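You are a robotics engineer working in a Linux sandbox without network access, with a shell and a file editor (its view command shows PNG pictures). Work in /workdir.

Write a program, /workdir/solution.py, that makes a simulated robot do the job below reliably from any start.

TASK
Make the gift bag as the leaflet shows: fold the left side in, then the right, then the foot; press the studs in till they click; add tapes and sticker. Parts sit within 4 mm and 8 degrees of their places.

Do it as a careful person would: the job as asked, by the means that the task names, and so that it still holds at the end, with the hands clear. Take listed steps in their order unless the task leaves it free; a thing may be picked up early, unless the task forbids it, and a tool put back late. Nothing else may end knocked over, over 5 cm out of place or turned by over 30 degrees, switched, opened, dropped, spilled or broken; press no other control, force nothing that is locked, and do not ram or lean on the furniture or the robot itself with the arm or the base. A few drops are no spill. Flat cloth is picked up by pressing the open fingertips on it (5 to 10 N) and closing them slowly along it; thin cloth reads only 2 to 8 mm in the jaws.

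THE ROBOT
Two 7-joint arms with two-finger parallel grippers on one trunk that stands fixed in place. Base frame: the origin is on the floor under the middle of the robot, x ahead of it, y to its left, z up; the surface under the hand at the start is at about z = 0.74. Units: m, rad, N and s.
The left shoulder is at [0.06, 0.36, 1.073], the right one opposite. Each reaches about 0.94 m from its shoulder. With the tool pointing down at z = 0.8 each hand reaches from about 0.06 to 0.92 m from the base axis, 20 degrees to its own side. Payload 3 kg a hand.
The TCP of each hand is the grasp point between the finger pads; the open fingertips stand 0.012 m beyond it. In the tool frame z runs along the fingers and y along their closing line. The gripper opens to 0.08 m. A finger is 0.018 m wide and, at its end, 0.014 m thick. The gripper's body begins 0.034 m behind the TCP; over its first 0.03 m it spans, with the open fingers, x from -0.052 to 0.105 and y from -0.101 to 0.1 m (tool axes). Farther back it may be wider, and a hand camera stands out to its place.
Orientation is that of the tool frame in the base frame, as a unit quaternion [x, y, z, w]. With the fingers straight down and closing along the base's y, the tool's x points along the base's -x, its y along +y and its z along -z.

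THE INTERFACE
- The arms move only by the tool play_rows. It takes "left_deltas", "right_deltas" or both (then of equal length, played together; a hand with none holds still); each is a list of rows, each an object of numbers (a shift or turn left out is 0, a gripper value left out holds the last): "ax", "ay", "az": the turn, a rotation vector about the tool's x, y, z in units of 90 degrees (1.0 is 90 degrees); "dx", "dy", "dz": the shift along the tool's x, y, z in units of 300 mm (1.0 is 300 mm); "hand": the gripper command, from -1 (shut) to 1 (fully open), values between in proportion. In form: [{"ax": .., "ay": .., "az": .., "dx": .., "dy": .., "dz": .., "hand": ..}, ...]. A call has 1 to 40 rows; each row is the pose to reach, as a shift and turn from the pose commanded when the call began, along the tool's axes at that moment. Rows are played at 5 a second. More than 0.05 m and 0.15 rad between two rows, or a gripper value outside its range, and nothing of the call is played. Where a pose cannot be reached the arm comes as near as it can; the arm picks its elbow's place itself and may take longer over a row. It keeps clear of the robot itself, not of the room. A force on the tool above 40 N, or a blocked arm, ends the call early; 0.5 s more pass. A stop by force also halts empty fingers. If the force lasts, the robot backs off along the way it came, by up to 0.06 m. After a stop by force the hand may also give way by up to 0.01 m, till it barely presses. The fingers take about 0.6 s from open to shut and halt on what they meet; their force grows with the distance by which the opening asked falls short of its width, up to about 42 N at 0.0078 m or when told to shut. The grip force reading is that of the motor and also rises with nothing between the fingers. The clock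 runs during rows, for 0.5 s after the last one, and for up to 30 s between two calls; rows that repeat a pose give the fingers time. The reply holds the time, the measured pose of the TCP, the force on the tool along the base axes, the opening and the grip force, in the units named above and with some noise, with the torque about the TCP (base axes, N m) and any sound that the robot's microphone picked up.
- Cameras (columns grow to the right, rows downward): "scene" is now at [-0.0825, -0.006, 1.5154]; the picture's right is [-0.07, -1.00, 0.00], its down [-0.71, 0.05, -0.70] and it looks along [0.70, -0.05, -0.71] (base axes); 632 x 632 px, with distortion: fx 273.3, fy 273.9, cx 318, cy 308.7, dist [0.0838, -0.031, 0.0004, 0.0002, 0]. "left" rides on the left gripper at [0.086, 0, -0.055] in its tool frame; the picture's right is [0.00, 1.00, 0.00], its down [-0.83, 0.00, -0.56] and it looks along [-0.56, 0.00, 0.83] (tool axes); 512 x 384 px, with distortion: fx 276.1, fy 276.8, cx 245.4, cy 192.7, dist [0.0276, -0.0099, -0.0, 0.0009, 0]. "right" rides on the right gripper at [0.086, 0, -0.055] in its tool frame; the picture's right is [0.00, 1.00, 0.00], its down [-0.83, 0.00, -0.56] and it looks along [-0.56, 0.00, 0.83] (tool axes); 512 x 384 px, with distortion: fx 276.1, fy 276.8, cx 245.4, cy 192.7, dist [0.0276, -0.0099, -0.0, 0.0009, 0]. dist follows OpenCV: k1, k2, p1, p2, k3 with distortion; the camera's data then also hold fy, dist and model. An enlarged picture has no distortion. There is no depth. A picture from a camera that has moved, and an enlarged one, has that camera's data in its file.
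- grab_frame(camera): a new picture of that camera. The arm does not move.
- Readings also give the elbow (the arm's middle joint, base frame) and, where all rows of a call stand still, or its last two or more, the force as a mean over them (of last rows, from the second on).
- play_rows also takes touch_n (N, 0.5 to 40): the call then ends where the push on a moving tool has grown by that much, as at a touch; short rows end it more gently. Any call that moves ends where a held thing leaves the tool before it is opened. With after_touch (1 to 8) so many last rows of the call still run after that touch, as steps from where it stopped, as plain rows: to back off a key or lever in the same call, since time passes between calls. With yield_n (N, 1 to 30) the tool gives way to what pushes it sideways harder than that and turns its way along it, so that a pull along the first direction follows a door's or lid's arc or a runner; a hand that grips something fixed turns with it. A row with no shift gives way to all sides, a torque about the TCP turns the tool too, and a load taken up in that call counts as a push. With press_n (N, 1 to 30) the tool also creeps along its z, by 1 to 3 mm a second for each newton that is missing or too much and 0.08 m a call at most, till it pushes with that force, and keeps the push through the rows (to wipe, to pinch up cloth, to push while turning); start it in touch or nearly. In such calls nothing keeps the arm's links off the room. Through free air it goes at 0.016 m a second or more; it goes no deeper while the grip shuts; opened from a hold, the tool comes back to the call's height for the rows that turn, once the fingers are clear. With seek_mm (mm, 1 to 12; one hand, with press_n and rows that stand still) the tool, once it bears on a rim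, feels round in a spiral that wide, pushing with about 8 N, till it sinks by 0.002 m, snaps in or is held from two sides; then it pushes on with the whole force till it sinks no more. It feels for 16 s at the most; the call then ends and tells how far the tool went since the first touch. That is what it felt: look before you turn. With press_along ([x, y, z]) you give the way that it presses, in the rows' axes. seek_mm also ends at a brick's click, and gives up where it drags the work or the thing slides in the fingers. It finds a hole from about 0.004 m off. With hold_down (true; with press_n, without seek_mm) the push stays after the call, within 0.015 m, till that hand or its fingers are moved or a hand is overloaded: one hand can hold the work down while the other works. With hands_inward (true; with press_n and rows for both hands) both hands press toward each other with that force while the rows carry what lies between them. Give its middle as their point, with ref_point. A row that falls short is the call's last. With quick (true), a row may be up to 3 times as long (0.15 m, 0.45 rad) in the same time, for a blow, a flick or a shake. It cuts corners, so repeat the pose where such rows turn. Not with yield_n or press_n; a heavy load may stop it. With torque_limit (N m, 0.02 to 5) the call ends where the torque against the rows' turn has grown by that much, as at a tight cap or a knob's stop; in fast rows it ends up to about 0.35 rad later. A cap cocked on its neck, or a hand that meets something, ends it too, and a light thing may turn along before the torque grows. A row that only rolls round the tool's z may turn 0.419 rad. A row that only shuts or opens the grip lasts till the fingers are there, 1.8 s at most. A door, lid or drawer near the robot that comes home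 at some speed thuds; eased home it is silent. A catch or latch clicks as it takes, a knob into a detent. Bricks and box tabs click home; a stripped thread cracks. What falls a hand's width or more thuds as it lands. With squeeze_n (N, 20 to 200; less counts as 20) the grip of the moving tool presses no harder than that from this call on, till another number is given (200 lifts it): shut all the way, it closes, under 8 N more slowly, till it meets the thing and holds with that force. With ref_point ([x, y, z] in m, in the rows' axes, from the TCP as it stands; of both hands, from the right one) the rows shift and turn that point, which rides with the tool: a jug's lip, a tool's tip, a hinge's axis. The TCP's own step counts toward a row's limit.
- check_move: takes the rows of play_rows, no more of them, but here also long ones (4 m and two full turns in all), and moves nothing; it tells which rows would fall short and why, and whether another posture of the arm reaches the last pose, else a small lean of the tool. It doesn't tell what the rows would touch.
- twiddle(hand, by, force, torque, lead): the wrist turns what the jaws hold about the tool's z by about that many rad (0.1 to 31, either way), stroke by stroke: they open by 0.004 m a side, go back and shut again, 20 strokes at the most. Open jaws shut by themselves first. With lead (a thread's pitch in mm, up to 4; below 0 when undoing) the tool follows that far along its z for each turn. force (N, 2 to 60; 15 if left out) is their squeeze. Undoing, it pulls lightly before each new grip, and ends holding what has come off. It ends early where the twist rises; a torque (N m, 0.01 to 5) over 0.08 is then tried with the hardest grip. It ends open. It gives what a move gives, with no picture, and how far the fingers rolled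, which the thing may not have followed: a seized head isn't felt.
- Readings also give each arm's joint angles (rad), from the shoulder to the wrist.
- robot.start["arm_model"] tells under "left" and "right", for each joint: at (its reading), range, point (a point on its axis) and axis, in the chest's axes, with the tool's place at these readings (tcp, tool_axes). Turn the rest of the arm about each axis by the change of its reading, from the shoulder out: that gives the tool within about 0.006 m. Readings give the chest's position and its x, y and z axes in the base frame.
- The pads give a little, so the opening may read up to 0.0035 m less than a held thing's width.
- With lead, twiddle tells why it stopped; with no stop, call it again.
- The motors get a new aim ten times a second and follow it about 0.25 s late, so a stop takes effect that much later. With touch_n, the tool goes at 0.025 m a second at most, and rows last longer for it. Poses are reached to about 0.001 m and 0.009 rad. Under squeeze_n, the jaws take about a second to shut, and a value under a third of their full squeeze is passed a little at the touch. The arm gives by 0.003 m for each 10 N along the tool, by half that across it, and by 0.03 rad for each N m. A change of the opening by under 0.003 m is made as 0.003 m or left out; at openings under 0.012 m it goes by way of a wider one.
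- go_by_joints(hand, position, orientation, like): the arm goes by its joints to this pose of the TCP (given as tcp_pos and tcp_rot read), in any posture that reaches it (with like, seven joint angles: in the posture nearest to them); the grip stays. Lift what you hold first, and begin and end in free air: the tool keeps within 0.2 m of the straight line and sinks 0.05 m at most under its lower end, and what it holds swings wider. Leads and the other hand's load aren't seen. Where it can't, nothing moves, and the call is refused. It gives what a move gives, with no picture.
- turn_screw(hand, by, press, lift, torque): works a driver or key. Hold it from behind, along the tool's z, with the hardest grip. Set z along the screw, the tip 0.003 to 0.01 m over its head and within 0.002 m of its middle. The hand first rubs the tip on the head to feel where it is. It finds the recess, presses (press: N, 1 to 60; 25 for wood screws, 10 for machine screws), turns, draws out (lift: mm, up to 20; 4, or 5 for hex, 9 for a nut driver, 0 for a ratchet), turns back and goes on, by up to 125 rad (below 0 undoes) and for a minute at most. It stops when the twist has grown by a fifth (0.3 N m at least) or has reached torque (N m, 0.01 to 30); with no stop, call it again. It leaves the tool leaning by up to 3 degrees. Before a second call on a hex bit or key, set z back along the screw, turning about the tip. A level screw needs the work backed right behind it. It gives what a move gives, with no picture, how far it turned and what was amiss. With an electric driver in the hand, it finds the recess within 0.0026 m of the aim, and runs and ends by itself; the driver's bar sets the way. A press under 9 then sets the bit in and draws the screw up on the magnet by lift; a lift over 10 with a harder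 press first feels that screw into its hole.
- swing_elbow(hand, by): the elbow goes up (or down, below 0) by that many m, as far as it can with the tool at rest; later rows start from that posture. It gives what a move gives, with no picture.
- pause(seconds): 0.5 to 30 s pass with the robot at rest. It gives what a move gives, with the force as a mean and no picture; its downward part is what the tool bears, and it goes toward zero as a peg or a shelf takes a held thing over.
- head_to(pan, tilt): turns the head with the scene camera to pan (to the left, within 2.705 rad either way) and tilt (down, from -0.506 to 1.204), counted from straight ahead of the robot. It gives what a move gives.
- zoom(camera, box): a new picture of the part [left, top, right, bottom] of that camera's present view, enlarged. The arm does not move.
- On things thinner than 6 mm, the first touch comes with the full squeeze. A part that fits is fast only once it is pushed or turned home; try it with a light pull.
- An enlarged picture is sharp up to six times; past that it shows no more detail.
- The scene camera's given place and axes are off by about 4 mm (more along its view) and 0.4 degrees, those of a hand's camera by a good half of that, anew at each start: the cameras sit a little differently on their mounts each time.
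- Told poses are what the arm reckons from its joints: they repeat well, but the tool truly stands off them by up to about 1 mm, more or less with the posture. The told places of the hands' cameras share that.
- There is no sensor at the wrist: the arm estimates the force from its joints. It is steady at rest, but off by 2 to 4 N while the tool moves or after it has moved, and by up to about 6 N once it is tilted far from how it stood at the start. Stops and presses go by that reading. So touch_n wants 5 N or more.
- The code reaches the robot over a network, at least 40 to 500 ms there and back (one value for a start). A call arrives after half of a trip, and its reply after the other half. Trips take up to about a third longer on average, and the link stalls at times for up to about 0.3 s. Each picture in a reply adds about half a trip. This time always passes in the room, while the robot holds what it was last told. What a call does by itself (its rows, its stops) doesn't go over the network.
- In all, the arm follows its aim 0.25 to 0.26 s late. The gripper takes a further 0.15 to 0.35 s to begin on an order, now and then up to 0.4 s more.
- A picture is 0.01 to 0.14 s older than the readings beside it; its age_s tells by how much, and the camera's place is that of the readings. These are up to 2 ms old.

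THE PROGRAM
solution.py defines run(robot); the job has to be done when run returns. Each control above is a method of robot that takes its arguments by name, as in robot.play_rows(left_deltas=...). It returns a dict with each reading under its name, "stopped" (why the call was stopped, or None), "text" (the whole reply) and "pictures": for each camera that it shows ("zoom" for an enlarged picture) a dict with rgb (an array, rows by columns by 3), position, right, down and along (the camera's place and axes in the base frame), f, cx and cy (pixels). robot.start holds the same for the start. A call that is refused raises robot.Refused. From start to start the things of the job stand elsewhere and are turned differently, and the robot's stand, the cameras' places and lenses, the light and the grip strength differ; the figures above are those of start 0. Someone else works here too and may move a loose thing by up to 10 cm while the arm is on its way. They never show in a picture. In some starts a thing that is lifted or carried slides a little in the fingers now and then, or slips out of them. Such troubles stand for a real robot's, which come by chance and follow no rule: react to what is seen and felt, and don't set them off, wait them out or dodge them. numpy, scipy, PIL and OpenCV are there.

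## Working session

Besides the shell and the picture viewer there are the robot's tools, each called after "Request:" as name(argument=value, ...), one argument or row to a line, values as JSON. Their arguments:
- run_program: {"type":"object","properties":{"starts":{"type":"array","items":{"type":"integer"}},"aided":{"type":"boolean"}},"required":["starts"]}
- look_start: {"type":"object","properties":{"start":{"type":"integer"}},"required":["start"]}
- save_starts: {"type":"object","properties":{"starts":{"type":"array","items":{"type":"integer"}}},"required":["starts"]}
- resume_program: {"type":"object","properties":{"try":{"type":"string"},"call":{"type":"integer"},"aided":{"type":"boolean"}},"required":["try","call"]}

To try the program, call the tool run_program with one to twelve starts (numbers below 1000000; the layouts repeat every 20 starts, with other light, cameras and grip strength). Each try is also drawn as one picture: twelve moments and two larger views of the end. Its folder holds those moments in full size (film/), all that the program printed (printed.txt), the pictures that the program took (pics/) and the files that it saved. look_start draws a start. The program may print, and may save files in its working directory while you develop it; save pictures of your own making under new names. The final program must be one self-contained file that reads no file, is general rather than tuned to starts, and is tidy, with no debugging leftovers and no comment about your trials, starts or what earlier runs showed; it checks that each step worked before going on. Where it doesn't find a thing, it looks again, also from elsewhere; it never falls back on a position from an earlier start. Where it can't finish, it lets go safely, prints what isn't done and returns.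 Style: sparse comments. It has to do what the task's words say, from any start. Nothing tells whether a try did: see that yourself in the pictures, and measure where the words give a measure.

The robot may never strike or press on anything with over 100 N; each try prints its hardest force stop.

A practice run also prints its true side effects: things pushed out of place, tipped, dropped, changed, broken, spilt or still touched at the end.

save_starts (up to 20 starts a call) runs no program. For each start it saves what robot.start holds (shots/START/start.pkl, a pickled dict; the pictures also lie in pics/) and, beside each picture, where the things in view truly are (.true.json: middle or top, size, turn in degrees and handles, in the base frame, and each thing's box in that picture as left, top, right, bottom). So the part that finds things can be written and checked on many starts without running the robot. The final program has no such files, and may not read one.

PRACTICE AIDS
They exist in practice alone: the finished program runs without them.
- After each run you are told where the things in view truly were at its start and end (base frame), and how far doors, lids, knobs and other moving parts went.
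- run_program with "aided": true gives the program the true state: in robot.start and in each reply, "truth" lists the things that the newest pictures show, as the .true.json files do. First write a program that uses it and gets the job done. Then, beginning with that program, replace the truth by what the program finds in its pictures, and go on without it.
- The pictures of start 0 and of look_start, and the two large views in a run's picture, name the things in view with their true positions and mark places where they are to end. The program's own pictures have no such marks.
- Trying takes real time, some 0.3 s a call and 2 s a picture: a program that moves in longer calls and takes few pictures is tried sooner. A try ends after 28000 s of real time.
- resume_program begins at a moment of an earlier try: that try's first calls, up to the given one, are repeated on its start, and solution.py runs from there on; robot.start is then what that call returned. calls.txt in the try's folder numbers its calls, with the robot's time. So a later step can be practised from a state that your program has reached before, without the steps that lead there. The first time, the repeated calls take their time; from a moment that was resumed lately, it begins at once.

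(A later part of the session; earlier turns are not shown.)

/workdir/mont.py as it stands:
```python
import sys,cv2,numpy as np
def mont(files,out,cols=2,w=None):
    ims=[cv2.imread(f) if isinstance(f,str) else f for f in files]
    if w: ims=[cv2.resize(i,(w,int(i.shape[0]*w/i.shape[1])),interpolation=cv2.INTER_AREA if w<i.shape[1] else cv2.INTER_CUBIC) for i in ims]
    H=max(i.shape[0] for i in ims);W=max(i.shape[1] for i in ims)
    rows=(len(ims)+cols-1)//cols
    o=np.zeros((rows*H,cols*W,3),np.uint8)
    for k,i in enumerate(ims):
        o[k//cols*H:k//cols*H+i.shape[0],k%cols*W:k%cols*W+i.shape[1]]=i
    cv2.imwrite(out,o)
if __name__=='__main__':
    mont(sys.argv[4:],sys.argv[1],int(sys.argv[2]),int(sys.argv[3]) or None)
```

```bash
cd /workdir; sed -n 1,330p runs/141_start211/calls.txt | awk '{printf "%s:%s:%s ", $1,$2,$4}' | fold -w 220; ls runs/141_start211/pics | head -150 | tr '\n' ' '; cat dev/pre.py dev/hooks.py resume.py build.sh
```

```text
1:2.3:play_rows 2:3.8:play_rows 3:5.8:play_rows 4:7.0:head_to 5:7.1:grab_frame 6:7.2:zoom 7:9.4:zoom 8:9.6:zoom 9:13.2:play_rows 10:13.3:grab_frame 11:16.4:play_rows 12:16.5:grab_frame 13:19.2:play_rows 14:19.4:grab_fram
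e 15:23.3:play_rows 16:25.4:play_rows 17:26.6:play_rows 18:27.8:play_rows 19:29.1:play_rows 20:29.2:grab_frame 21:30.7:play_rows 22:32.1:play_rows 23:33.5:play_rows 24:33.6:grab_frame 25:35.2:play_rows 26:36.9:play_rows 
27:38.1:play_rows 28:38.3:grab_frame 29:40.9:play_rows 30:42.3:play_rows 31:44.3:play_rows 32:45.3:play_rows 33:45.4:zoom 34:46.9:zoom 35:49.9:play_rows 36:50.9:play_rows 37:52.6:play_rows 38:53.9:play_rows 39:55.3:play_
rows 40:56.8:play_rows 41:56.9:grab_frame 42:59.3:play_rows 43:60.3:play_rows 44:61.5:play_rows 45:62.5:play_rows 46:63.3:play_rows 47:64.1:play_rows 48:66.2:play_rows 49:67.8:play_rows 50:70.1:play_rows 51:71.3:play_row
s 52:72.5:play_rows 53:73.5:play_rows 54:73.6:zoom 55:75.0:zoom 56:80.3:play_rows 57:81.3:play_rows 58:84.2:play_rows 59:86.0:play_rows 60:90.7:play_rows 61:90.8:zoom 62:92.4:zoom 63:94.1:play_rows 64:95.1:play_rows 65:9
6.3:play_rows 66:97.8:play_rows 67:99.0:play_rows 68:100.4:play_rows 69:100.5:grab_frame 70:100.7:grab_frame 71:102.1:play_rows 72:103.3:play_rows 73:104.3:play_rows 74:105.5:play_rows 75:106.5:play_rows 76:107.3:play_ro
ws 77:108.1:play_rows 78:108.2:grab_frame 79:109.3:play_rows 80:116.0:play_rows 81:116.8:play_rows 82:118.2:play_rows 83:119.4:play_rows 84:120.4:play_rows 85:121.4:play_rows 86:122.5:play_rows 87:123.3:play_rows 88:124.
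1:play_rows 89:124.9:play_rows 90:126.6:pause 91:127.6:play_rows 92:128.8:play_rows 93:129.8:play_rows 94:131.0:play_rows 95:132.7:play_rows 96:133.9:play_rows 97:135.3:play_rows 98:136.3:play_rows 99:137.3:play_rows 100
:138.1:play_rows 101:138.2:zoom 102:140.1:zoom 103:140.3:zoom 104:141.8:zoom 105:144.5:play_rows 106:145.6:play_rows 107:146.8:play_rows 108:148.0:play_rows 109:150.2:play_rows 110:151.0:play_rows 111:151.1:grab_frame 11
2:153.6:play_rows 113:154.6:play_rows 114:155.8:play_rows 115:156.8:play_rows 116:157.6:play_rows 117:158.4:play_rows 118:159.2:play_rows 119:161.6:play_rows 120:163.9:play_rows 121:166.0:play_rows 122:167.2:play_rows 12
3:168.2:play_rows 124:169.3:play_rows 125:169.4:zoom 126:170.8:zoom 127:172.7:play_rows 128:173.7:play_rows 129:174.7:play_rows 130:175.9:play_rows 131:177.2:play_rows 132:179.2:play_rows 133:180.0:play_rows 134:180.1:gr
ab_frame 135:180.3:grab_frame 136:181.8:play_rows 137:182.8:play_rows 138:183.9:play_rows 139:185.1:play_rows 140:185.9:play_rows 141:186.7:play_rows 142:187.5:play_rows 143:187.7:grab_frame 144:188.8:play_rows 145:195.4
:play_rows 146:196.3:play_rows 147:197.7:play_rows 148:198.9:play_rows 149:199.9:play_rows 150:201.0:play_rows 151:202.0:play_rows 152:202.8:play_rows 153:203.6:play_rows 154:204.4:play_rows 155:206.0:pause 156:207.2:pla
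y_rows 157:209.1:play_rows 158:210.2:play_rows 159:211.4:play_rows 160:213.1:play_rows 161:214.5:play_rows 162:215.9:play_rows 163:216.9:play_rows 164:217.9:play_rows 165:218.0:zoom 166:220.0:zoom 167:220.2:zoom 168:221.
8:zoom 169:223.6:play_rows 170:225.4:play_rows 171:226.5:play_rows 172:227.7:play_rows 173:228.9:play_rows 174:230.3:play_rows 175:232.1:play_rows 176:233.7:play_rows 177:233.8:grab_frame 178:233.9:grab_frame 179:235.3:p
lay_rows 180:236.3:play_rows 181:237.3:play_rows 182:238.5:play_rows 183:239.6:play_rows 184:240.4:play_rows 185:241.2:play_rows 186:242.0:play_rows 187:242.1:grab_frame 188:243.2:play_rows 189:247.8:play_rows 190:248.6:
play_rows 191:250.0:play_rows 192:251.2:play_rows 193:252.3:play_rows 194:253.3:play_rows 195:254.3:play_rows 196:255.1:play_rows 197:256.7:pause 198:257.7:play_rows 199:258.9:play_rows 200:259.9:play_rows 201:261.1:play
_rows 202:263.2:play_rows 203:264.9:play_rows 204:266.9:play_rows 205:268.0:play_rows 206:269.0:play_rows 207:270.0:play_rows 208:271.1:play_rows 209:272.1:play_rows 210:273.1:play_rows 211:273.9:play_rows 212:274.0:zoom
 213:275.9:zoom 214:280.5:play_rows 215:280.6:grab_frame 216:284.5:play_rows 217:284.6:grab_frame 218:288.1:play_rows 219:288.2:zoom 220:291.3:play_rows 221:291.4:zoom 222:294.6:play_rows 223:294.7:grab_frame 224:295.8:p
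lay_rows 225:297.6:play_rows 226:299.0:play_rows 227:300.0:play_rows 228:302.8:play_rows 229:302.9:grab_frame 230:304.8:play_rows 231:306.4:play_rows 232:307.2:play_rows 233:308.1:play_rows 234:309.3:play_rows 235:310.5:
play_rows 236:312.1:play_rows 237:314.8:play_rows 238:314.9:zoom 239:318.0:play_rows 240:318.1:zoom 241:321.6:play_rows 242:321.7:grab_frame 243:322.8:play_rows 244:324.6:play_rows 245:325.8:play_rows 246:326.8:play_rows
 247:330.8:play_rows 248:330.9:grab_frame 249:333.8:play_rows 250:335.2:play_rows 251:336.5:play_rows 252:336.6:grab_frame 253:338.0:play_rows 254:339.8:play_rows 255:341.4:play_rows 256:342.2:play_rows 257:343.0:play_ro
ws 258:343.8:play_rows 259:344.6:play_rows 260:346.0:play_rows 261:347.6:play_rows 262:351.1:play_rows 263:351.2:zoom 264:352.7:zoom 265:356.7:play_rows 266:356.8:zoom 267:359.9:play_rows 268:360.0:zoom 269:362.8:play_ro
ws 270:362.9:grab_frame 271:364.0:play_rows 272:365.8:play_rows 273:367.2:play_rows 274:368.8:play_rows 275:369.0:grab_frame 276:374.4:play_rows 277:376.3:play_rows 278:377.3:play_rows 279:378.9:play_rows 280:382.4:play_
rows 281:382.4:zoom 282:384.0:zoom 283:386.8:play_rows 284:386.9:zoom 285:390.0:play_rows 286:390.1:zoom 287:393.4:play_rows 288:393.5:grab_frame 289:394.6:play_rows 290:396.4:play_rows 291:397.7:play_rows 292:398.7:play
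_rows 293:403.7:play_rows 294:403.8:grab_frame 295:406.7:play_rows 296:408.4:play_rows 297:409.6:play_rows 298:409.7:grab_frame 299:411.0:play_rows 300:412.9:play_rows 301:414.5:play_rows 302:415.3:play_rows 303:416.1:pl
ay_rows 304:417.3:play_rows 305:418.9:play_rows 306:422.5:play_rows 307:422.6:zoom 308:424.1:zoom 309:428.1:play_rows 310:428.2:grab_frame 311:433.4:play_rows 312:433.5:grab_frame 313:438.6:play_rows 314:438.7:grab_frame
 315:443.9:play_rows 316:443.9:grab_frame 317:449.1:play_rows 318:449.2:grab_frame 319:453.9:play_rows 320:454.0:grab_frame 321:458.8:play_rows 322:458.9:grab_frame 323:463.6:play_rows 324:463.7:grab_frame 325:468.6:play
_rows 326:468.7:grab_frame 327:473.9:play_rows 328:474.0:grab_frame 329:479.2:play_rows 330:479.3:grab_frame 000_left.json 000_left.png 000_right.json 000_right.png 000_scene.json 000_scene.png 006_scene.json 006_scene.png 007_zoom.json 007_zoom.png 008_zoom.json 008_zoom.png 009_zoom.json 009_zoom.png 012_left.json 012_left.png 014_left.json 014_left.png 017_left.json 017_left.png 024_right.json 024_right.png 029_right.json 029_right.png 034_right.json 034_right.png 040_zoom.json 040_zoom.png 041_zoom.json 041_zoom.png 050_right.json 050_right.png 066_zoom.json 066_zoom.png 067_zoom.json 067_zoom.png 075_zoom.json 075_zoom.png 076_zoom.json 076_zoom.png 085_right.json 085_right.png 086_left.json 086_left.png 095_left.json 095_left.png 123_zoom.json 123_zoom.png 124_zoom.json 124_zoom.png 125_zoom.json 125_zoom.png 126_zoom.json 126_zoom.png 134_right.json 134_right.png 150_zoom.json 150_zoom.png 151_zoom.json 151_zoom.png 160_left.json 160_left.png 161_right.json 161_right.png 170_right.json 170_right.png 195_zoom.json 195_zoom.png 196_zoom.json 196_zoom.png 197_zoom.json 197_zoom.png 198_zoom.json 198_zoom.png 208_right.json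 208_right.png 209_left.json 209_left.png 219_left.json 219_left.png 246_zoom.json 246_zoom.png 247_zoom.json 247_zoom.png 249_left.json 249_left.png 252_left.json 252_left.png 254_zoom.json 254_zoom.png 256_zoom.json 256_zoom.png 258_left.json 258_left.png 265_left.json 265_left.png 274_zoom.json 274_zoom.png 277_zoom.json 277_zoom.png 279_left.json 279_left.png 285_left.json 285_left.png 290_left.json 290_left.png 301_zoom.json 301_zoom.png 302_zoom.json 302_zoom.png 305_zoom.json 305_zoom.png 307_zoom.json 307_zoom.png 309_left.json 309_left.png 314_left.json 314_left.png 321_zoom.json 321_zoom.png 322_zoom.json 322_zoom.png 324_zoom.json 324_zoom.png 326_zoom.json 326_zoom.png 328_left.json 328_left.png 335_left.json 335_left.png 339_left.json 339_left.png 349_zoom.json 349_zoom.png 350_zoom.json 350_zoom.png 352_left.json 352_left.png 354_left.json 354_left.png 356_left.json 356_left.png 359_left.json 359_left.png 361_left.json 361_left.png 363_left.json 363_left.png 365_left.json 365_left.png 
# ---- dev: make a resumed start look like a fresh one
def fresh(robot):
    if len(robot.start.get('pictures',{}))<3:
        s=dict(robot.start)
        if 'left_tcp_pos' not in s: s=dict(robot.pause(seconds=0.5))
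        s['pictures']={c:robot.grab_frame(camera=c)['pictures'][c] for c in('left','right','scene')}
        robot.start=s
    return robot


# ---- dev hooks
np.set_printoptions(precision=1,suppress=True,linewidth=200)
import time as _time
LOG=open('log.txt','w')
def log(*a): print(*a,file=LOG,flush=True)
_call=Rig.call
def call(self,name,**k):
    r=_call(self,name,**k); self.n=getattr(self,'n',0)+1
    if name in('grab_frame','zoom') and 'truth' in r:
        self.truth=r['truth']
    if 'clock' in r: self.clock=r['clock']
    odd=[l for l in r['text'].splitlines() if l.startswith('heard') or 'short' in l or 'someone' in l.lower()]
    if odd or r.get('stopped'): log('   !',self.n,odd,r.get('stopped'))
    return r
Rig.call=call
def T(job,name): return [t for t in getattr(job.rig,'truth',[]) if t['name']==name]
def sheet_err(job):
    t=T(job,'printed sheet'); s=job.sheet
    if not t or s is None: return ''
    an=[(T(job,'printed sheet %s flap'%n) or [{}])[0].get('now') for n in('left','right','foot')]
    return 'S(%.3f %.3f %.0f) err %s %.1f ang %s true %s'%(*s.centre[:2],deg(s.yaw),(s.centre-t[0]['centre']-Z*0.001)*1e3,deg(wrap(s.yaw-rad(t[0]['yaw']))),deg(s.angles).round(),[re.sub(r'[^0-9.]','',str(a))[:5] for a in an])
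import re
def hook(cls,name,after=None,before=None):
    f=getattr(cls,name)
    def g(self,*a,**k):
        rig=getattr(self,'rig',self)
        if before: log('%4d %5.0f >%s'%(getattr(rig,'n',0),getattr(rig,'clock',0),name),before(self,*a))
        r=f(self,*a,**k)
        if after: log('%4d %5.0f  %s'%(rig.n,getattr(rig,'clock',0),name),after(self,r,*a))
        return r
    setattr(cls,name,g)
def stud_err(job,r,*a):
    t=T(job,'gold press stud'); o='at %s tilt %.0f az %.0f'%(r.centre*1e3,deg(r.tilt),deg(azimuth(r.axis)))
    if t:
        t=min(t,key=lambda t:apart(np.array(t['centre']),r.centre)); o+=' err %s true tilt %s'%((r.centre-0.002*r.axis-t['centre'])*1e3,t['tilt'])
    return o
def lab_err(job,r,label):
    o='' if r is None else 'seen %s %.1f'%(job.sheet.local(r[0].at)[:2]*1e3,deg(r[2]))
    t=T(job,'printed sheet')
    if t:
        s=job.sheet.moved(np.array(t[0]['centre']),rad(t[0]['yaw']))
        o+=' true '+str([(s.local(np.array(q['centre']))*1e3,round(q['yaw']-t[0]['yaw'],1)) for q in T(job,'white tape strip')+T(job,'purple sticker') if apart(np.array(q['centre']),s.at(0,label[4]))<0.03])
    return o
hook(Workplace,'survey',lambda j,r:sheet_err(j)+' studs %s fix %d'%([(p[:2]*1e3).round().astype(int).tolist() for p in j.studs],len(j.fixtures)))
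hook(Workplace,'calibrate',lambda j,r:sheet_err(j)+' mounts %s'%{k:(v*1e3).round(2).tolist() for k,v in j.rig.mounts.items()})
hook(Workplace,'refit',lambda j,r,*a:sheet_err(j))
hook(Workplace,'free_shift',lambda j,r,*a:'%s cost %.3f room %.3f'%(r[0]*1e3,r[1],r[2]))
hook(Workplace,'drag',before=lambda j,s:s*1e3)
hook(Arm,'press',lambda a,r,t,f:'%s want %.0f load %.1f depth %.1f sunk %.1f'%(a.side,f,a.load,(t.at-a.aim.at)[2]*1e3,(t.at-a.pose.at)[2]*1e3))
hook(Folder,'fold',before=lambda j,f:f)
hook(Tidier,'examine',stud_err)
hook(Tidier,'grasp_plan',lambda j,r,s,*a:'yaw %.0f pitch %.0f at %s room %.4f'%(deg(j.picker.yaw(r[0])),deg(np.arcsin(r[0].axes[2,0])),r[0].local(s.centre)*1e3,r[1]))
hook(Tidier,'pick',lambda j,r,*a:'%s w %.4f'%(j.picker.side,j.picker.width))
hook(Tidier,'set_aside',lambda j,r,*a:'%s pitch %.0f'%(r*1e3,deg(np.arcsin(j.picker.aim.axes[2,0]))))
hook(StudSetter,'push_home',lambda j,r,t:True,lambda j,t:'')
hook(BagMaker,'find_strip',lambda j,r,l:'%s %.0f'%(r.at*1e3,deg(azimuth(r.axes[:,0]))))
hook(BagMaker,'peel',lambda j,r,l:'w %.4f'%j.right.width)
hook(BagMaker,'label_error',lab_err)
def dump(j,n):
    if j.sheet is not None:
        L=lambda a:np.asarray(a).tolist()
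        st=dict(step=n,call=j.rig.n,mounts={k:L(v) for k,v in j.rig.mounts.items()},tints={k:L(v) for k,v in j.rig.tints.items()},sheet=L(j.sheet.state),table=L(j.table),table_z=float(j.table_z),
            filled=j.filled,studs=[L(s) for s in j.studs],fixtures={k:(L(b.pose.at),L(b.pose.axes),L(b.low),L(b.high)) for k,b in j.fixtures.items()},carrying=[a.side for a in j.carrying],gaze=j.rig.gaze,aims=[(L(a.aim.at),L(a.aim.axes)) for a in j.rig.arms])
        print(repr(st),file=open('states.txt','a'))
    return n
hook(BagMaker,'attempt',before=lambda j,n,*a:dump(j,n))
hook(BagMaker,'recover',before=lambda j:'')
hook(BagMaker,'landing_miss',lambda j,r,l:'%.1f %s'%(r*1e3,one(j,l,'') if 'one' in globals() else ''))
hook(BagMaker,'hanging',lambda j,r,l:'x %.1f p %.1f skew %.1f free %.0f'%(r[0].at[0]*1e3,r[0].at[2]*1e3-12,deg(np.arcsin(r[0].axes[0,2])),r[1]*1e3))
def inhand(j,*a):
    j.rig.picture(j.picker.side); t=[j.picker.pose.local(np.array(t['centre'])) for t in T(j,'gold press stud')]
    return str(min(t,key=np.linalg.norm)*1e3-j.held.centre*1e3-(0,0,2)) if t and j.held else ''
hook(Tidier,'carry',lambda j,r,*a:inhand(j))
# resume.py TRY 'step name' [extra files]: builds a dev solution that goes on from that step; prints the call to resume at
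import sys,glob,os
d=glob.glob('/workdir/runs/%s*'%sys.argv[1])[0]
st=[s for s in map(eval,open(d+'/states.txt')) if sys.argv[2] in s['step']][0]
open('/tmp/res.py','w').write(open('/workdir/dev/pre.py').read()+'''
ST=%r
def restore(robot):
    j=BagMaker(fresh(robot)); A=np.array
    j.rig.mounts={k:A(v) for k,v in ST['mounts'].items()}; j.rig.tints={k:A(v) for k,v in ST['tints'].items()}; j.rig.gaze=ST['gaze']; j.rig.n=ST['call']+3
    j.sheet=Sheet(ST['sheet']); j.table=A(ST['table']); j.table_z=ST['table_z']; j.filled=ST['filled']; j.studs=[A(s) for s in ST['studs']]
    j.fixtures={k:Box(Pose(a,b),A(c),A(d)) for k,(a,b,c,d) in ST['fixtures'].items()}; j.carrying={getattr(j,k) for k in ST['carrying']}
    for a,p in zip(j.rig.arms,ST['aims']): a.aim=Pose(*p)
    j.laid=list(LABELS[:sum('smoothing' in s[0] for s in list(j.steps())[:[s[0] for s in j.steps()].index(ST['step'].replace('taking','laying'))+1])])
    S=list(j.steps()); S=S[[s[0] for s in S].index(ST['step'].replace('taking','laying')):]; j.steps=lambda:S
    return j
def run(robot): print(restore(robot).make())
'''%st)
os.system('/workdir/build.sh dev/hooks.py /tmp/res.py '+' '.join(sys.argv[3:])); print(os.path.basename(d),st['call'])
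#!/bin/sh
# build.sh [extra dev files]: no argument = final program
cd /workdir; cat src/*.py "$@" > solution.py; python3 -c "import ast;ast.parse(open('solution.py').read())"; wc -l solution.py
```

```bash
cd /workdir; p=runs/141_start211/pics; python3 mont.py /tmp/m1.png 3 520 $p/285_left.png $p/290_left.png $p/302_zoom.png $p/305_zoom.png $p/307_zoom.png $p/314_left.png $p/322_zoom.png $p/335_left.png $p/339_left.png $p/350_zoom.png $p/349_zoom.png $p/279_left.png
```

```text
(no output)
```

View /tmp/m1.png

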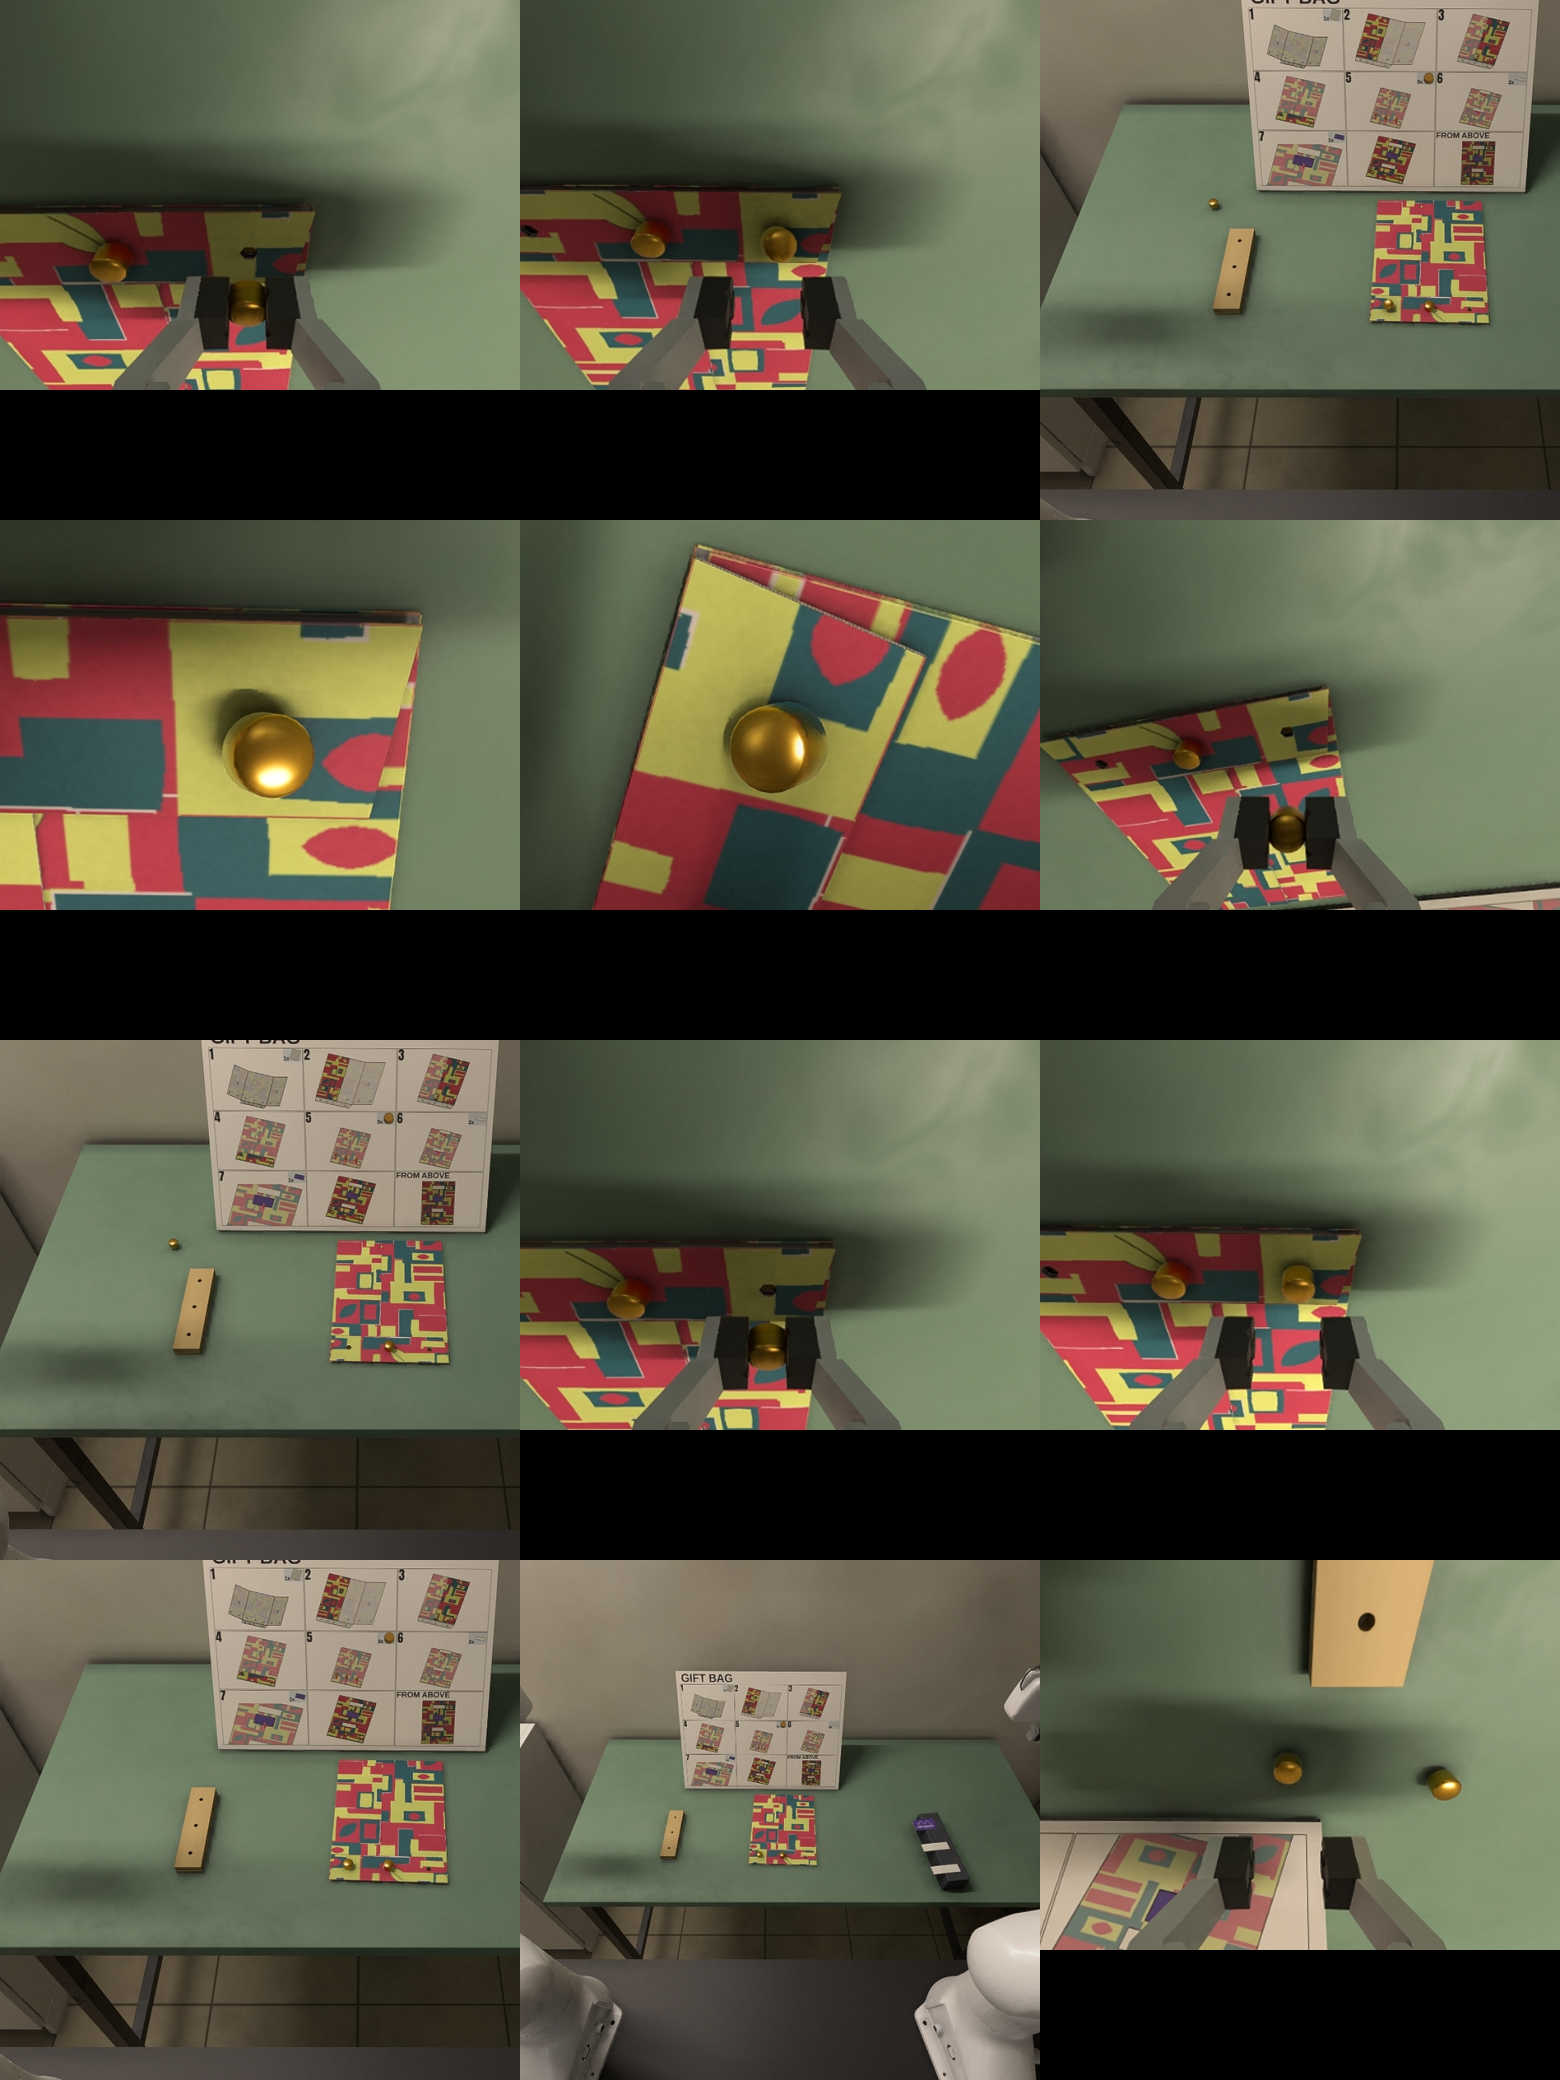

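```bash
cd /workdir; cat > /tmp/peek.py <<'E'
import numpy as np
from scipy.spatial.transform import Rotation as R
def run(robot):
    s=robot.pause(seconds=0.5)
    p=np.array(s['left_tcp_pos']); A=R.from_quat(s['left_tcp_rot']).as_matrix()
    print('tcp',p,'z',A[:,2].round(2),'x',A[:,0].round(2),'w',s['left_width'],'F',s['left_contact_force'])
    seen={}
    for c in('left','scene'):
        r=robot.grab_frame(camera=c)
        for t in r['truth']:
            if 'stud' in t['name'] and 'holder' not in t['name'] or t['name']=='printed sheet' or 'foot' in t['name']:
                print(c,t['name'],t.get('centre'),'local',((np.array(t['centre'])-p)@A*1e3).round(1) if 'centre' in t else '',t.get('tilt'),t.get('yaw'),t.get('now'))
E
cp /tmp/peek.py solution.py
```

```text
(no output)
```

Request:
resume_program(
  try="141_start211",
  call=248,
  aided=true,
)

```text
start 211: the program ran to its end; ended at 332 s after 3 calls; force stops 0; side effects: press stud is still touched; picture: runs/142_start211/film.png
truly, at the start (base frame, m): printed sheet middle [0.466, -0.095, 0.74], turned -102.0 degrees; white tape strip middle [0.346, -0.388, 0.785], turned -84.0 degrees; white tape strip middle [0.405, -0.382, 0.785], turned -84.0 degrees; purple sticker middle [0.47, -0.373, 0.786], turned -84.0 degrees; gold press stud middle [0.594, 0.294, 0.747], turned 116.0 degrees; gold press stud middle [0.583, 0.213, 0.747], turned 18.0 degrees; leaflet middle [0.72, 0.022, 0.873], turned -90.0 degrees; stud holder middle [0.468, 0.24, 0.748], turned -90.0 degrees; printed sheet right flap middle [0.442, -0.217, 0.756], turned to 19.5 degrees (shut 180.0, open 0.0); printed sheet left flap middle [0.492, 0.025, 0.756], turned to 19.5 degrees (shut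 180.0, open 0.0); tape strip holder middle [0.412, -0.401, 0.762], turned -84.0 degrees; printed sheet foot flap middle [0.341, -0.069, 0.751], turned to 32.0 degrees (shut 180.0, open 0.0)
truly, at the end (base frame, m): printed sheet middle [0.496, -0.036, 0.74], turned -91.0 degrees; white tape strip middle [0.346, -0.388, 0.785], turned -84.0 degrees; white tape strip middle [0.405, -0.382, 0.785], turned -84.0 degrees; purple sticker middle [0.47, -0.373, 0.786], turned -84.0 degrees; gold press stud middle [0.408, 0.019, 0.768], turned 17.0 degrees; gold press stud middle [0.407, -0.035, 0.749], turned 115.0 degrees; printed sheet foot flap middle [0.406, -0.035, 0.745], turned to 179.6 degrees (shut 180.0, open 0.0); printed sheet left flap middle [0.498, -0.002, 0.742], turned to 179.6 degrees (shut 180.0, open 0.0); printed sheet right flap middle [0.497, -0.07, 0.744], turned to 179.7 degrees (shut 180.0, open 0.0); stud holder middle [0.468, 0.24, 0.748], turned -90.0 degrees; leaflet middle [0.72, 0.022, 0.873], turned -90.0 degrees; tape strip holder middle [0.412, -0.401, 0.762], turned -84.0 degrees
truly, parts that move: printed sheet right flap turns from 180 (shut) to 0 (open) degrees: 19.5 at the start, 19.2 to 180.3 on the way, 179.7 at the end; printed sheet left flap turns from 180 (shut) to 0 (open) degrees: 19.5 at the start, 19.4 to 180.3 on the way, 179.6 at the end; printed sheet foot flap turns from 180 (shut) to 0 (open) degrees: 32 at the start, 32 to 180.3 on the way, 179.6 at the end
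tcp [0.4084 0.0192 0.7745] z [-0. -0. -1.] x [-1.    0.02  0.  ] w 0.0122 F [0.1, 0.0, -0.4]
left printed sheet [0.496, -0.036, 0.74] local [-88.8 -53.4  34.3] 0 -91.0 None
left gold press stud [0.408, 0.019, 0.768] local [ 0.4 -0.2  6.5] 0 17.0 None
left gold press stud [0.407, -0.035, 0.749] local [  0.2 -54.2  25.6] 0 115.0 None
left printed sheet foot flap [0.406, -0.035, 0.745] local [  1.2 -54.2  29.6] None None 179.6
scene printed sheet [0.496, -0.036, 0.74] local [-88.8 -53.4  34.3] 0 -91.0 None
scene gold press stud [0.408, 0.019, 0.768] local [ 0.4 -0.2  6.5] 0 17.0 None
scene gold press stud [0.407, -0.035, 0.749] local [  0.2 -54.2  25.6] 0 115.0 None
scene printed sheet foot flap [0.406, -0.035, 0.745] local [  1.2 -54.2  29.6] None None 179.6
```

Request:
resume_program(
  try="141_start211",
  call=249,
  aided=true,
)

```text
start 211: the program ran to its end; ended at 335 s after 3 calls; force stops 0; side effects: sheet bag foot is still touched; press stud is still touched; picture: runs/143_start211/film.png
truly, at the start (base frame, m): printed sheet middle [0.466, -0.095, 0.74], turned -102.0 degrees; white tape strip middle [0.346, -0.388, 0.785], turned -84.0 degrees; white tape strip middle [0.405, -0.382, 0.785], turned -84.0 degrees; purple sticker middle [0.47, -0.373, 0.786], turned -84.0 degrees; gold press stud middle [0.594, 0.294, 0.747], turned 116.0 degrees; gold press stud middle [0.583, 0.213, 0.747], turned 18.0 degrees; leaflet middle [0.72, 0.022, 0.873], turned -90.0 degrees; stud holder middle [0.468, 0.24, 0.748], turned -90.0 degrees; printed sheet right flap middle [0.442, -0.217, 0.756], turned to 19.5 degrees (shut 180.0, open 0.0); printed sheet left flap middle [0.492, 0.025, 0.756], turned to 19.5 degrees (shut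 180.0, open 0.0); tape strip holder middle [0.412, -0.401, 0.762], turned -84.0 degrees; printed sheet foot flap middle [0.341, -0.069, 0.751], turned to 32.0 degrees (shut 180.0, open 0.0)
truly, at the end (base frame, m): printed sheet middle [0.496, -0.037, 0.74], turned -91.0 degrees; white tape strip middle [0.346, -0.388, 0.785], turned -84.0 degrees; white tape strip middle [0.405, -0.382, 0.785], turned -84.0 degrees; purple sticker middle [0.47, -0.373, 0.786], turned -84.0 degrees; gold press stud middle [0.408, 0.017, 0.751], turned 18.0 degrees; gold press stud middle [0.407, -0.036, 0.749], turned 115.0 degrees; printed sheet foot flap middle [0.406, -0.036, 0.745], turned to 180.3 degrees (shut 180.0, open 0.0); printed sheet left flap middle [0.498, -0.003, 0.742], turned to 179.7 degrees (shut 180.0, open 0.0); printed sheet right flap middle [0.497, -0.071, 0.743], turned to 179.9 degrees (shut 180.0, open 0.0); stud holder middle [0.468, 0.24, 0.748], turned -90.0 degrees; leaflet middle [0.72, 0.022, 0.873], turned -90.0 degrees; tape strip holder middle [0.412, -0.401, 0.762], turned -84.0 degrees
truly, parts that move: printed sheet right flap turns from 180 (shut) to 0 (open) degrees: 19.5 at the start, 19.5 to 179.9 on the way, 179.9 at the end; printed sheet left flap turns from 180 (shut) to 0 (open) degrees: 19.5 at the start, 19.5 to 179.7 on the way, 179.7 at the end; printed sheet foot flap turns from 180 (shut) to 0 (open) degrees: 32 at the start, 32 to 180.3 on the way, 180.3 at the end
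tcp [0.4079 0.0167 0.7574] z [-0. -0. -1.] x [-1.    0.01  0.  ] w 0.0122 F [-1.4, -0.3, 5.0]
left printed sheet [0.496, -0.037, 0.74] local [-88.8 -52.6  17.2] 0 -91.0 None
left gold press stud [0.408, 0.017, 0.751] local [-0.1  0.3  6.4] 0 18.0 None
left gold press stud [0.407, -0.036, 0.749] local [  0.2 -52.7   8.5] 0 115.0 None
left printed sheet foot flap [0.406, -0.036, 0.745] local [  1.2 -52.7  12.5] None None 180.3
scene printed sheet [0.496, -0.037, 0.74] local [-88.8 -52.6  17.2] 0 -91.0 None
scene gold press stud [0.408, 0.017, 0.751] local [-0.1  0.3  6.4] 0 18.0 None
scene gold press stud [0.407, -0.036, 0.749] local [  0.2 -52.7   8.5] 0 115.0 None
scene printed sheet foot flap [0.406, -0.036, 0.745] local [  1.2 -52.7  12.5] None None 180.3
```

Request:
resume_program(
  try="141_start211",
  call=252,
  aided=true,
)

```text
start 211: the program ran to its end; ended at 338 s after 3 calls; force stops 0; side effects: none; picture: runs/144_start211/film.png
truly, at the start (base frame, m): printed sheet middle [0.466, -0.095, 0.74], turned -102.0 degrees; white tape strip middle [0.346, -0.388, 0.785], turned -84.0 degrees; white tape strip middle [0.405, -0.382, 0.785], turned -84.0 degrees; purple sticker middle [0.47, -0.373, 0.786], turned -84.0 degrees; gold press stud middle [0.594, 0.294, 0.747], turned 116.0 degrees; gold press stud middle [0.583, 0.213, 0.747], turned 18.0 degrees; leaflet middle [0.72, 0.022, 0.873], turned -90.0 degrees; stud holder middle [0.468, 0.24, 0.748], turned -90.0 degrees; printed sheet right flap middle [0.442, -0.217, 0.756], turned to 19.5 degrees (shut 180.0, open 0.0); printed sheet left flap middle [0.492, 0.025, 0.756], turned to 19.5 degrees (shut 180.0, open 0.0); tape strip holder middle [0.412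, -0.401, 0.762], turned -84.0 degrees; printed sheet foot flap middle [0.341, -0.069, 0.751], turned to 32.0 degrees (shut 180.0, open 0.0)
truly, at the end (base frame, m): printed sheet middle [0.495, -0.035, 0.74], turned -91.0 degrees; white tape strip middle [0.346, -0.388, 0.785], turned -84.0 degrees; white tape strip middle [0.405, -0.382, 0.785], turned -84.0 degrees; purple sticker middle [0.47, -0.373, 0.786], turned -84.0 degrees; gold press stud middle [0.407, 0.021, 0.752], turned 30.0 degrees; gold press stud middle [0.406, -0.033, 0.749], turned 114.0 degrees; printed sheet foot flap middle [0.404, -0.033, 0.745], turned to 179.6 degrees (shut 180.0, open 0.0); printed sheet left flap middle [0.497, -0.001, 0.742], turned to 179.6 degrees (shut 180.0, open 0.0); printed sheet right flap middle [0.495, -0.069, 0.744], turned to 179.7 degrees (shut 180.0, open 0.0); stud holder middle [0.468, 0.24, 0.748], turned -90.0 degrees; leaflet middle [0.72, 0.022, 0.873], turned -90.0 degrees; tape strip holder middle [0.412, -0.401, 0.762], turned -84.0 degrees
truly, parts that move: printed sheet right flap turns from 180 (shut) to 0 (open) degrees: 19.5 at the start, 19.5 to 179.9 on the way, 179.7 at the end; printed sheet left flap turns from 180 (shut) to 0 (open) degrees: 19.5 at the start, 19.5 to 179.7 on the way, 179.6 at the end; printed sheet foot flap turns from 180 (shut) to 0 (open) degrees: 32 at the start, 32 to 180.3 on the way, 179.6 at the end
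tcp [0.4078 0.0171 0.7858] z [-0. -0. -1.] x [-1.    0.01  0.  ] w 0.0245 F [1.2, -1.0, 0.3]
left printed sheet [0.495, -0.035, 0.74] local [-88.  -51.   45.6] 0 -91.0 None
left gold press stud [0.407, 0.021, 0.752] local [ 0.7  4.  33.8] 34 30.0 None
left gold press stud [0.406, -0.033, 0.749] local [  1.1 -50.   36.9] 0 114.0 None
left printed sheet foot flap [0.404, -0.033, 0.745] local [  3.  -50.1  40.9] None None 179.6
scene printed sheet [0.495, -0.035, 0.74] local [-88.  -51.   45.6] 0 -91.0 None
scene gold press stud [0.407, 0.021, 0.752] local [ 0.7  4.  33.8] 34 30.0 None
scene gold press stud [0.406, -0.033, 0.749] local [  1.1 -50.   36.9] 0 114.0 None
scene printed sheet foot flap [0.404, -0.033, 0.745] local [  3.  -50.1  40.9] None None 179.6
```

Request:
resume_program(
  try="141_start211",
  call=277,
  aided=true,
)

```text
start 211: the program ran to its end; ended at 378 s after 3 calls; force stops 0; side effects: press stud is still touched; picture: runs/145_start211/film.png
truly, at the start (base frame, m): printed sheet middle [0.466, -0.095, 0.74], turned -102.0 degrees; white tape strip middle [0.346, -0.388, 0.785], turned -84.0 degrees; white tape strip middle [0.405, -0.382, 0.785], turned -84.0 degrees; purple sticker middle [0.47, -0.373, 0.786], turned -84.0 degrees; gold press stud middle [0.594, 0.294, 0.747], turned 116.0 degrees; gold press stud middle [0.583, 0.213, 0.747], turned 18.0 degrees; leaflet middle [0.72, 0.022, 0.873], turned -90.0 degrees; stud holder middle [0.468, 0.24, 0.748], turned -90.0 degrees; printed sheet right flap middle [0.442, -0.217, 0.756], turned to 19.5 degrees (shut 180.0, open 0.0); printed sheet left flap middle [0.492, 0.025, 0.756], turned to 19.5 degrees (shut 180.0, open 0.0); tape strip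 holder middle [0.412, -0.401, 0.762], turned -84.0 degrees; printed sheet foot flap middle [0.341, -0.069, 0.751], turned to 32.0 degrees (shut 180.0, open 0.0)
truly, at the end (base frame, m): printed sheet middle [0.495, -0.035, 0.74], turned -91.0 degrees; white tape strip middle [0.346, -0.388, 0.785], turned -84.0 degrees; white tape strip middle [0.405, -0.382, 0.785], turned -84.0 degrees; purple sticker middle [0.47, -0.373, 0.786], turned -84.0 degrees; gold press stud middle [0.4, 0.321, 0.747], turned 134.0 degrees; stud holder middle [0.468, 0.24, 0.748], turned -90.0 degrees; printed sheet left flap middle [0.497, -0.001, 0.742], turned to 179.6 degrees (shut 180.0, open 0.0); tape strip holder middle [0.412, -0.401, 0.762], turned -84.0 degrees; printed sheet foot flap middle [0.404, -0.033, 0.745], turned to 179.6 degrees (shut 180.0, open 0.0); printed sheet right flap middle [0.495, -0.069, 0.744], turned to 179.7 degrees (shut 180.0, open 0.0); leaflet middle [0.72, 0.022, 0.873], turned -90.0 degrees
truly, parts that move: printed sheet right flap turns from 180 (shut) to 0 (open) degrees: 19.5 at the start, 19.5 to 179.9 on the way, 179.7 at the end; printed sheet left flap turns from 180 (shut) to 0 (open) degrees: 19.5 at the start, 19.5 to 179.7 on the way, 179.6 at the end; printed sheet foot flap turns from 180 (shut) to 0 (open) degrees: 32 at the start, 32 to 180.3 on the way, 179.6 at the end
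tcp [0.4    0.3187 0.7584] z [ 0.   -0.48 -0.88] x [-0.   -0.88  0.48] w 0.0126 F [0.3, 0.5, -0.2]
left printed sheet [0.495, -0.035, 0.74] local [301.2 -95.7 186. ] 0 -91.0 None
left gold press stud [0.4, 0.321, 0.747] local [-7.5  0.   8.9] 6 134.0 None
left printed sheet foot flap [0.404, -0.033, 0.745] local [302.2  -4.7 180.5] None None 179.6
scene printed sheet [0.495, -0.035, 0.74] local [301.2 -95.7 186. ] 0 -91.0 None
scene gold press stud [0.4, 0.321, 0.747] local [-7.5  0.   8.9] 6 134.0 None
scene printed sheet foot flap [0.404, -0.033, 0.745] local [302.2  -4.7 180.5] None None 179.6
```

```bash
cd /workdir; cat > /tmp/peek2.py <<'E'
import numpy as np
from scipy.spatial.transform import Rotation as R
def show(robot,tag):
    r=robot.grab_frame(camera='left')
    s=r if 'left_tcp_pos' in r else robot.pause(seconds=0.5)
    p=np.array(s['left_tcp_pos']); A=R.from_quat(s['left_tcp_rot']).as_matrix()
    print(tag,'tcp',p,'w',s['left_width'],'F',s['left_contact_force'])
    for t in r['truth']:
        if 'stud' in t['name'] and 'holder' not in t['name']:
            print('   ',t.get('centre'),'local',((np.array(t['centre'])-p)@A*1e3).round(1),t.get('tilt'),t.get('yaw'))
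def run(robot):
    show(robot,'a')
    robot.zoom(camera='left',box=[170,240,330,360])
    r=robot.play_rows(left_deltas=[{'hand':2*0.024/0.08-1}]); print(r['text'][:100])
    show(robot,'b')
    robot.zoom(camera='left',box=[170,240,330,360])
    robot.pause(seconds=1)
    show(robot,'c')
E
cp /tmp/peek2.py solution.py; sed -n 1,146p src/35_parts.py
```

```text
# ---------------------------------------------------------------- the other things on the table

RACK_TOP = 0.045
RESTING_TILTS = rad([0, 33, -33, 92, -92, 180])
# Colour, and the box in the thing's own axes: tilt, low corner and high corner.
FIXTURES = {"leaflet": ("foreign", rad(-30), (-0.21, 0, 0), (0.21, 0.005, 0.305)),
            "stud holder": ("wood", 0.0, (-0.018, -0.07, 0), (0.018, 0.07, 0.016)),
            "tape holder": ("foreign", 0.0, (-0.025, -0.095, 0), (0.025, 0.095, RACK_TOP))}


def find_fixture(view, name, table_z, last=None):
    """The thing's box, or None. It is sought near its last place if it has one."""
    colour, tilt, low, high = FIXTURES[name]
    solid = Box(Pose(np.zeros(3), turn(X * tilt)), low, high).points()
    centre, span = (WORK_AREA.mean(0), 0.6) if last is None else (last.pose.at, 0.14)
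    centre, yaw, swing = np.r_[centre[:2], table_z], -np.pi / 2, np.pi / 2
    for _ in range(2):
        score, pose = view.find(getattr(view, colour), [solid], centre, yaw, span, swing, 0.002)
        centre, yaw, span, swing = pose.at, wrap(azimuth(pose.axes[:, 0]), -np.pi / 2), 0.05, 0.3
    return Box(Pose(centre, pose.axes @ turn(X * tilt)), low, high) if score > 0.08 else None


def find_table(view, table_z):
    """The outline of the table's top as far as it is in view, or None."""
    bare = ((view.foreign < 0.4) & (view.light > 0.45) & ~view.hidden).astype(np.uint8)
    patches = blobs(cv2.morphologyEx(bare, cv2.MORPH_OPEN, disc(9)), 1500)
    if not patches:
        return None
    large = np.vstack([patch for patch in patches if len(patch) > 0.2 * len(patches[0])])
    hull = cv2.convexHull(large.astype(np.float32))
    outline = view.meet(view.rays(cv2.approxPolyDP(hull, 2.0, True)[:, 0]), table_z)
    # The near edge's face has the top's colour.
    return outline + X * 0.012 * (outline[:, :1] < outline[:, 0].min() + 0.08)


def label_corners(label):
    return grid((-0.5, 0.5), (-0.5, 0.5), [0.0]) * (label.length, label.width, 0.0)


def find_label(view, label, centre, yaw, span, cell):
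    """Looks for a tape or the sticker lying level. Gives the score and its pose."""
    return view.find(getattr(view, label.colour), [label_corners(label)], centre, yaw, span, 0.25, cell)


class Stud:
    """The middle of a stud's head, and its axis from the pin to the top."""

    PROFILE = np.array([(0.9, -9.0), (1.6, -8.0), (6.8, -5.0), (7.0, -4.5), (7.0, 2.5), (6.5, 3.7), (5.2, 4.5),
                        (0, 5.0)]) / 1000

    def __init__(self, centre, axis=Z):
        self.centre, self.axis = np.array(centre, float), unit(axis)
        self.tilt = np.arccos(np.clip(self.axis[2], -1, 1))

    def extent(self, directions):
        """How far it reaches from the head's middle in each direction."""
        along = (directions @ self.axis)[..., None]
        return (self.PROFILE[:, 0] * np.sqrt(np.maximum(1 - along ** 2, 0)) + self.PROFILE[:, 1] * along).max(-1)

    def points(self):
        return rings(self.centre, 0.007, (-0.0049, 0.0049), 8)


def stud_share(view, place, patch):
    return len(patch) / (np.pi * (0.007 * view.scale(place)) ** 2)


def gold_patches(view, level, least):
    """Patches of gold that cover at least that share of a stud, each with its place on a level."""
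    found, gold = [], (view.gold > 0.5) & ~view.hidden
    for patch in blobs(cv2.morphologyEx(gold.astype(np.uint8), cv2.MORPH_CLOSE, disc(3)), 6):
        place = view.meet(view.rays(patch.mean(0)), level)[0]
        if least < stud_share(view, place, patch) < 4:
            found.append((place, patch))
    return found


def stud_outline(view, near, screens):
    """The normals of planes through the camera that graze a stud, save where one of the boxes screens it."""
    patches = [item for item in gold_patches(view, near[2], 0.3) if apart(item[0], near) < 0.02]
    if not patches:
        return NO_POINTS
    place, patch = min(patches, key=lambda item: apart(item[0], near))
    ways = np.array([heading(a)[:2] for a in np.arange(48) * np.pi / 24])
    steps = np.linspace(-0.001, 0.003, 41) * view.scale(place)
    lines = patch[np.argmax(patch @ ways.T, axis=0)][:, None] + ways[:, None] * steps[:, None]
    # Its wall mirrors the table, so the edge lies where the last of the yellow fades.
    yellow = view.sample(view.warm + 0.6 * view.green, lines)
    yellow = yellow - yellow[:, -6:].mean(1, keepdims=True) > 0.17
    rim = lines[np.arange(len(ways)), len(steps) - 1 - np.argmax(yellow[:, ::-1], axis=1)]
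    rays = view.rays(rim)
    good = yellow.any(1) & view.shows(lines[:, -1])
    for box in screens:
        good &= ~box.blocks(view.eye.at, view.eye.at + rays * (view.eye.local(place)[2] - 0.006), 0.0015)
    planes = np.cross(view.rays(rim + ways[:, ::-1] * (-1, 1)), rays)[good]
    return planes / np.linalg.norm(planes, axis=1, keepdims=True)


def streak(view, point):
    """The depth of the darkest thin upright line near a point."""
    scale = view.scale(point)
    grey = cv2.GaussianBlur(np.log(view.rgb[..., 0] + view.rgb[..., 1] + 30), (0, 0), 0.0003 * scale)
    spots = np.array([spot for spot in product(np.linspace(-0.003, 0.003, 31), repeat=2) if np.hypot(*spot) < 0.003])
    pixels = view.project(point) + spots * scale
    left, middle, right = (view.sample(grey, pixels + (side * scale, 0)) for side in (-0.0008, 0, 0.0008))
    return np.max(left + right - 2 * middle)


def fit_stud(views, near, screens):
    """Fits a stud to its silhouettes in close views from different sides. Gives it, or None."""
    outlines = [stud_outline(view, near, screens) for view in views]
    counts = [len(outline) for outline in outlines]
    if sorted(counts)[-2] < 24:
        return None
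    normals = np.vstack(outlines)
    eyes = np.repeat([view.eye.at for view in views], counts, axis=0)
    sights = np.repeat([view.eye.axes[:, :2] for view in views], counts, axis=0)

    def stud(x, axes):
        return Stud(near + 0.02 * x[:3], axes @ (x[3], x[4], 0.5))

    def misses(x, axes):
        # The last numbers let each silhouette slide a little in its picture.
        trial, slides = stud(x, axes), 0.0005 * np.repeat(x[5:].reshape(-1, 2), counts, axis=0)
        centres = trial.centre + np.einsum("nij,nj->ni", sights, slides)
        overlap = np.sum(normals * (centres - eyes), axis=1) + trial.extent(normals)
        return overlap / np.where(overlap > 0, 0.0005, 0.00025)

    fits = []
    for tilt, way in [(0, 0), (np.pi, 0)] + list(product(rad([35, 90, 135]), np.arange(6) * np.pi / 3)):
        axes, x = turn(heading(way) * tilt), np.zeros(5 + 2 * len(views))
        for width in (100.0, 1.5):
            x = solve(lambda x: misses(x, axes), x, width, 4)
        unlikely = 0.15 * ramp(np.abs(RESTING_TILTS - stud(x, axes).tilt).min(), rad(10), rad(20))
        misfit = (np.sum(np.minimum(misses(x, axes) ** 2, 4)) + x[5:] @ x[5:]) / len(normals)
        fits.append((misfit + unlikely, stud(x, axes)))
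    misfit, best = min(fits, key=lambda fit: fit[0])
    if abs(best.axis[2]) > 0.7:
        # On end, the outline is nearly the same both ways up; only a pin shows dark edges on the top.
        top = best.centre + 0.005 * np.sign(best.axis[2]) * best.axis
        inverted = np.mean([streak(view, top) for view, count in zip(views, counts) if count >= 24]) > 0.35
        fits = [fit for fit in fits if fit[1].axis[2] * (-1 if inverted else 1) > 0.7]
        misfit, best = min(fits, key=lambda fit: fit[0], default=(9.0, None))
    return best if misfit < 1.2 else None
```

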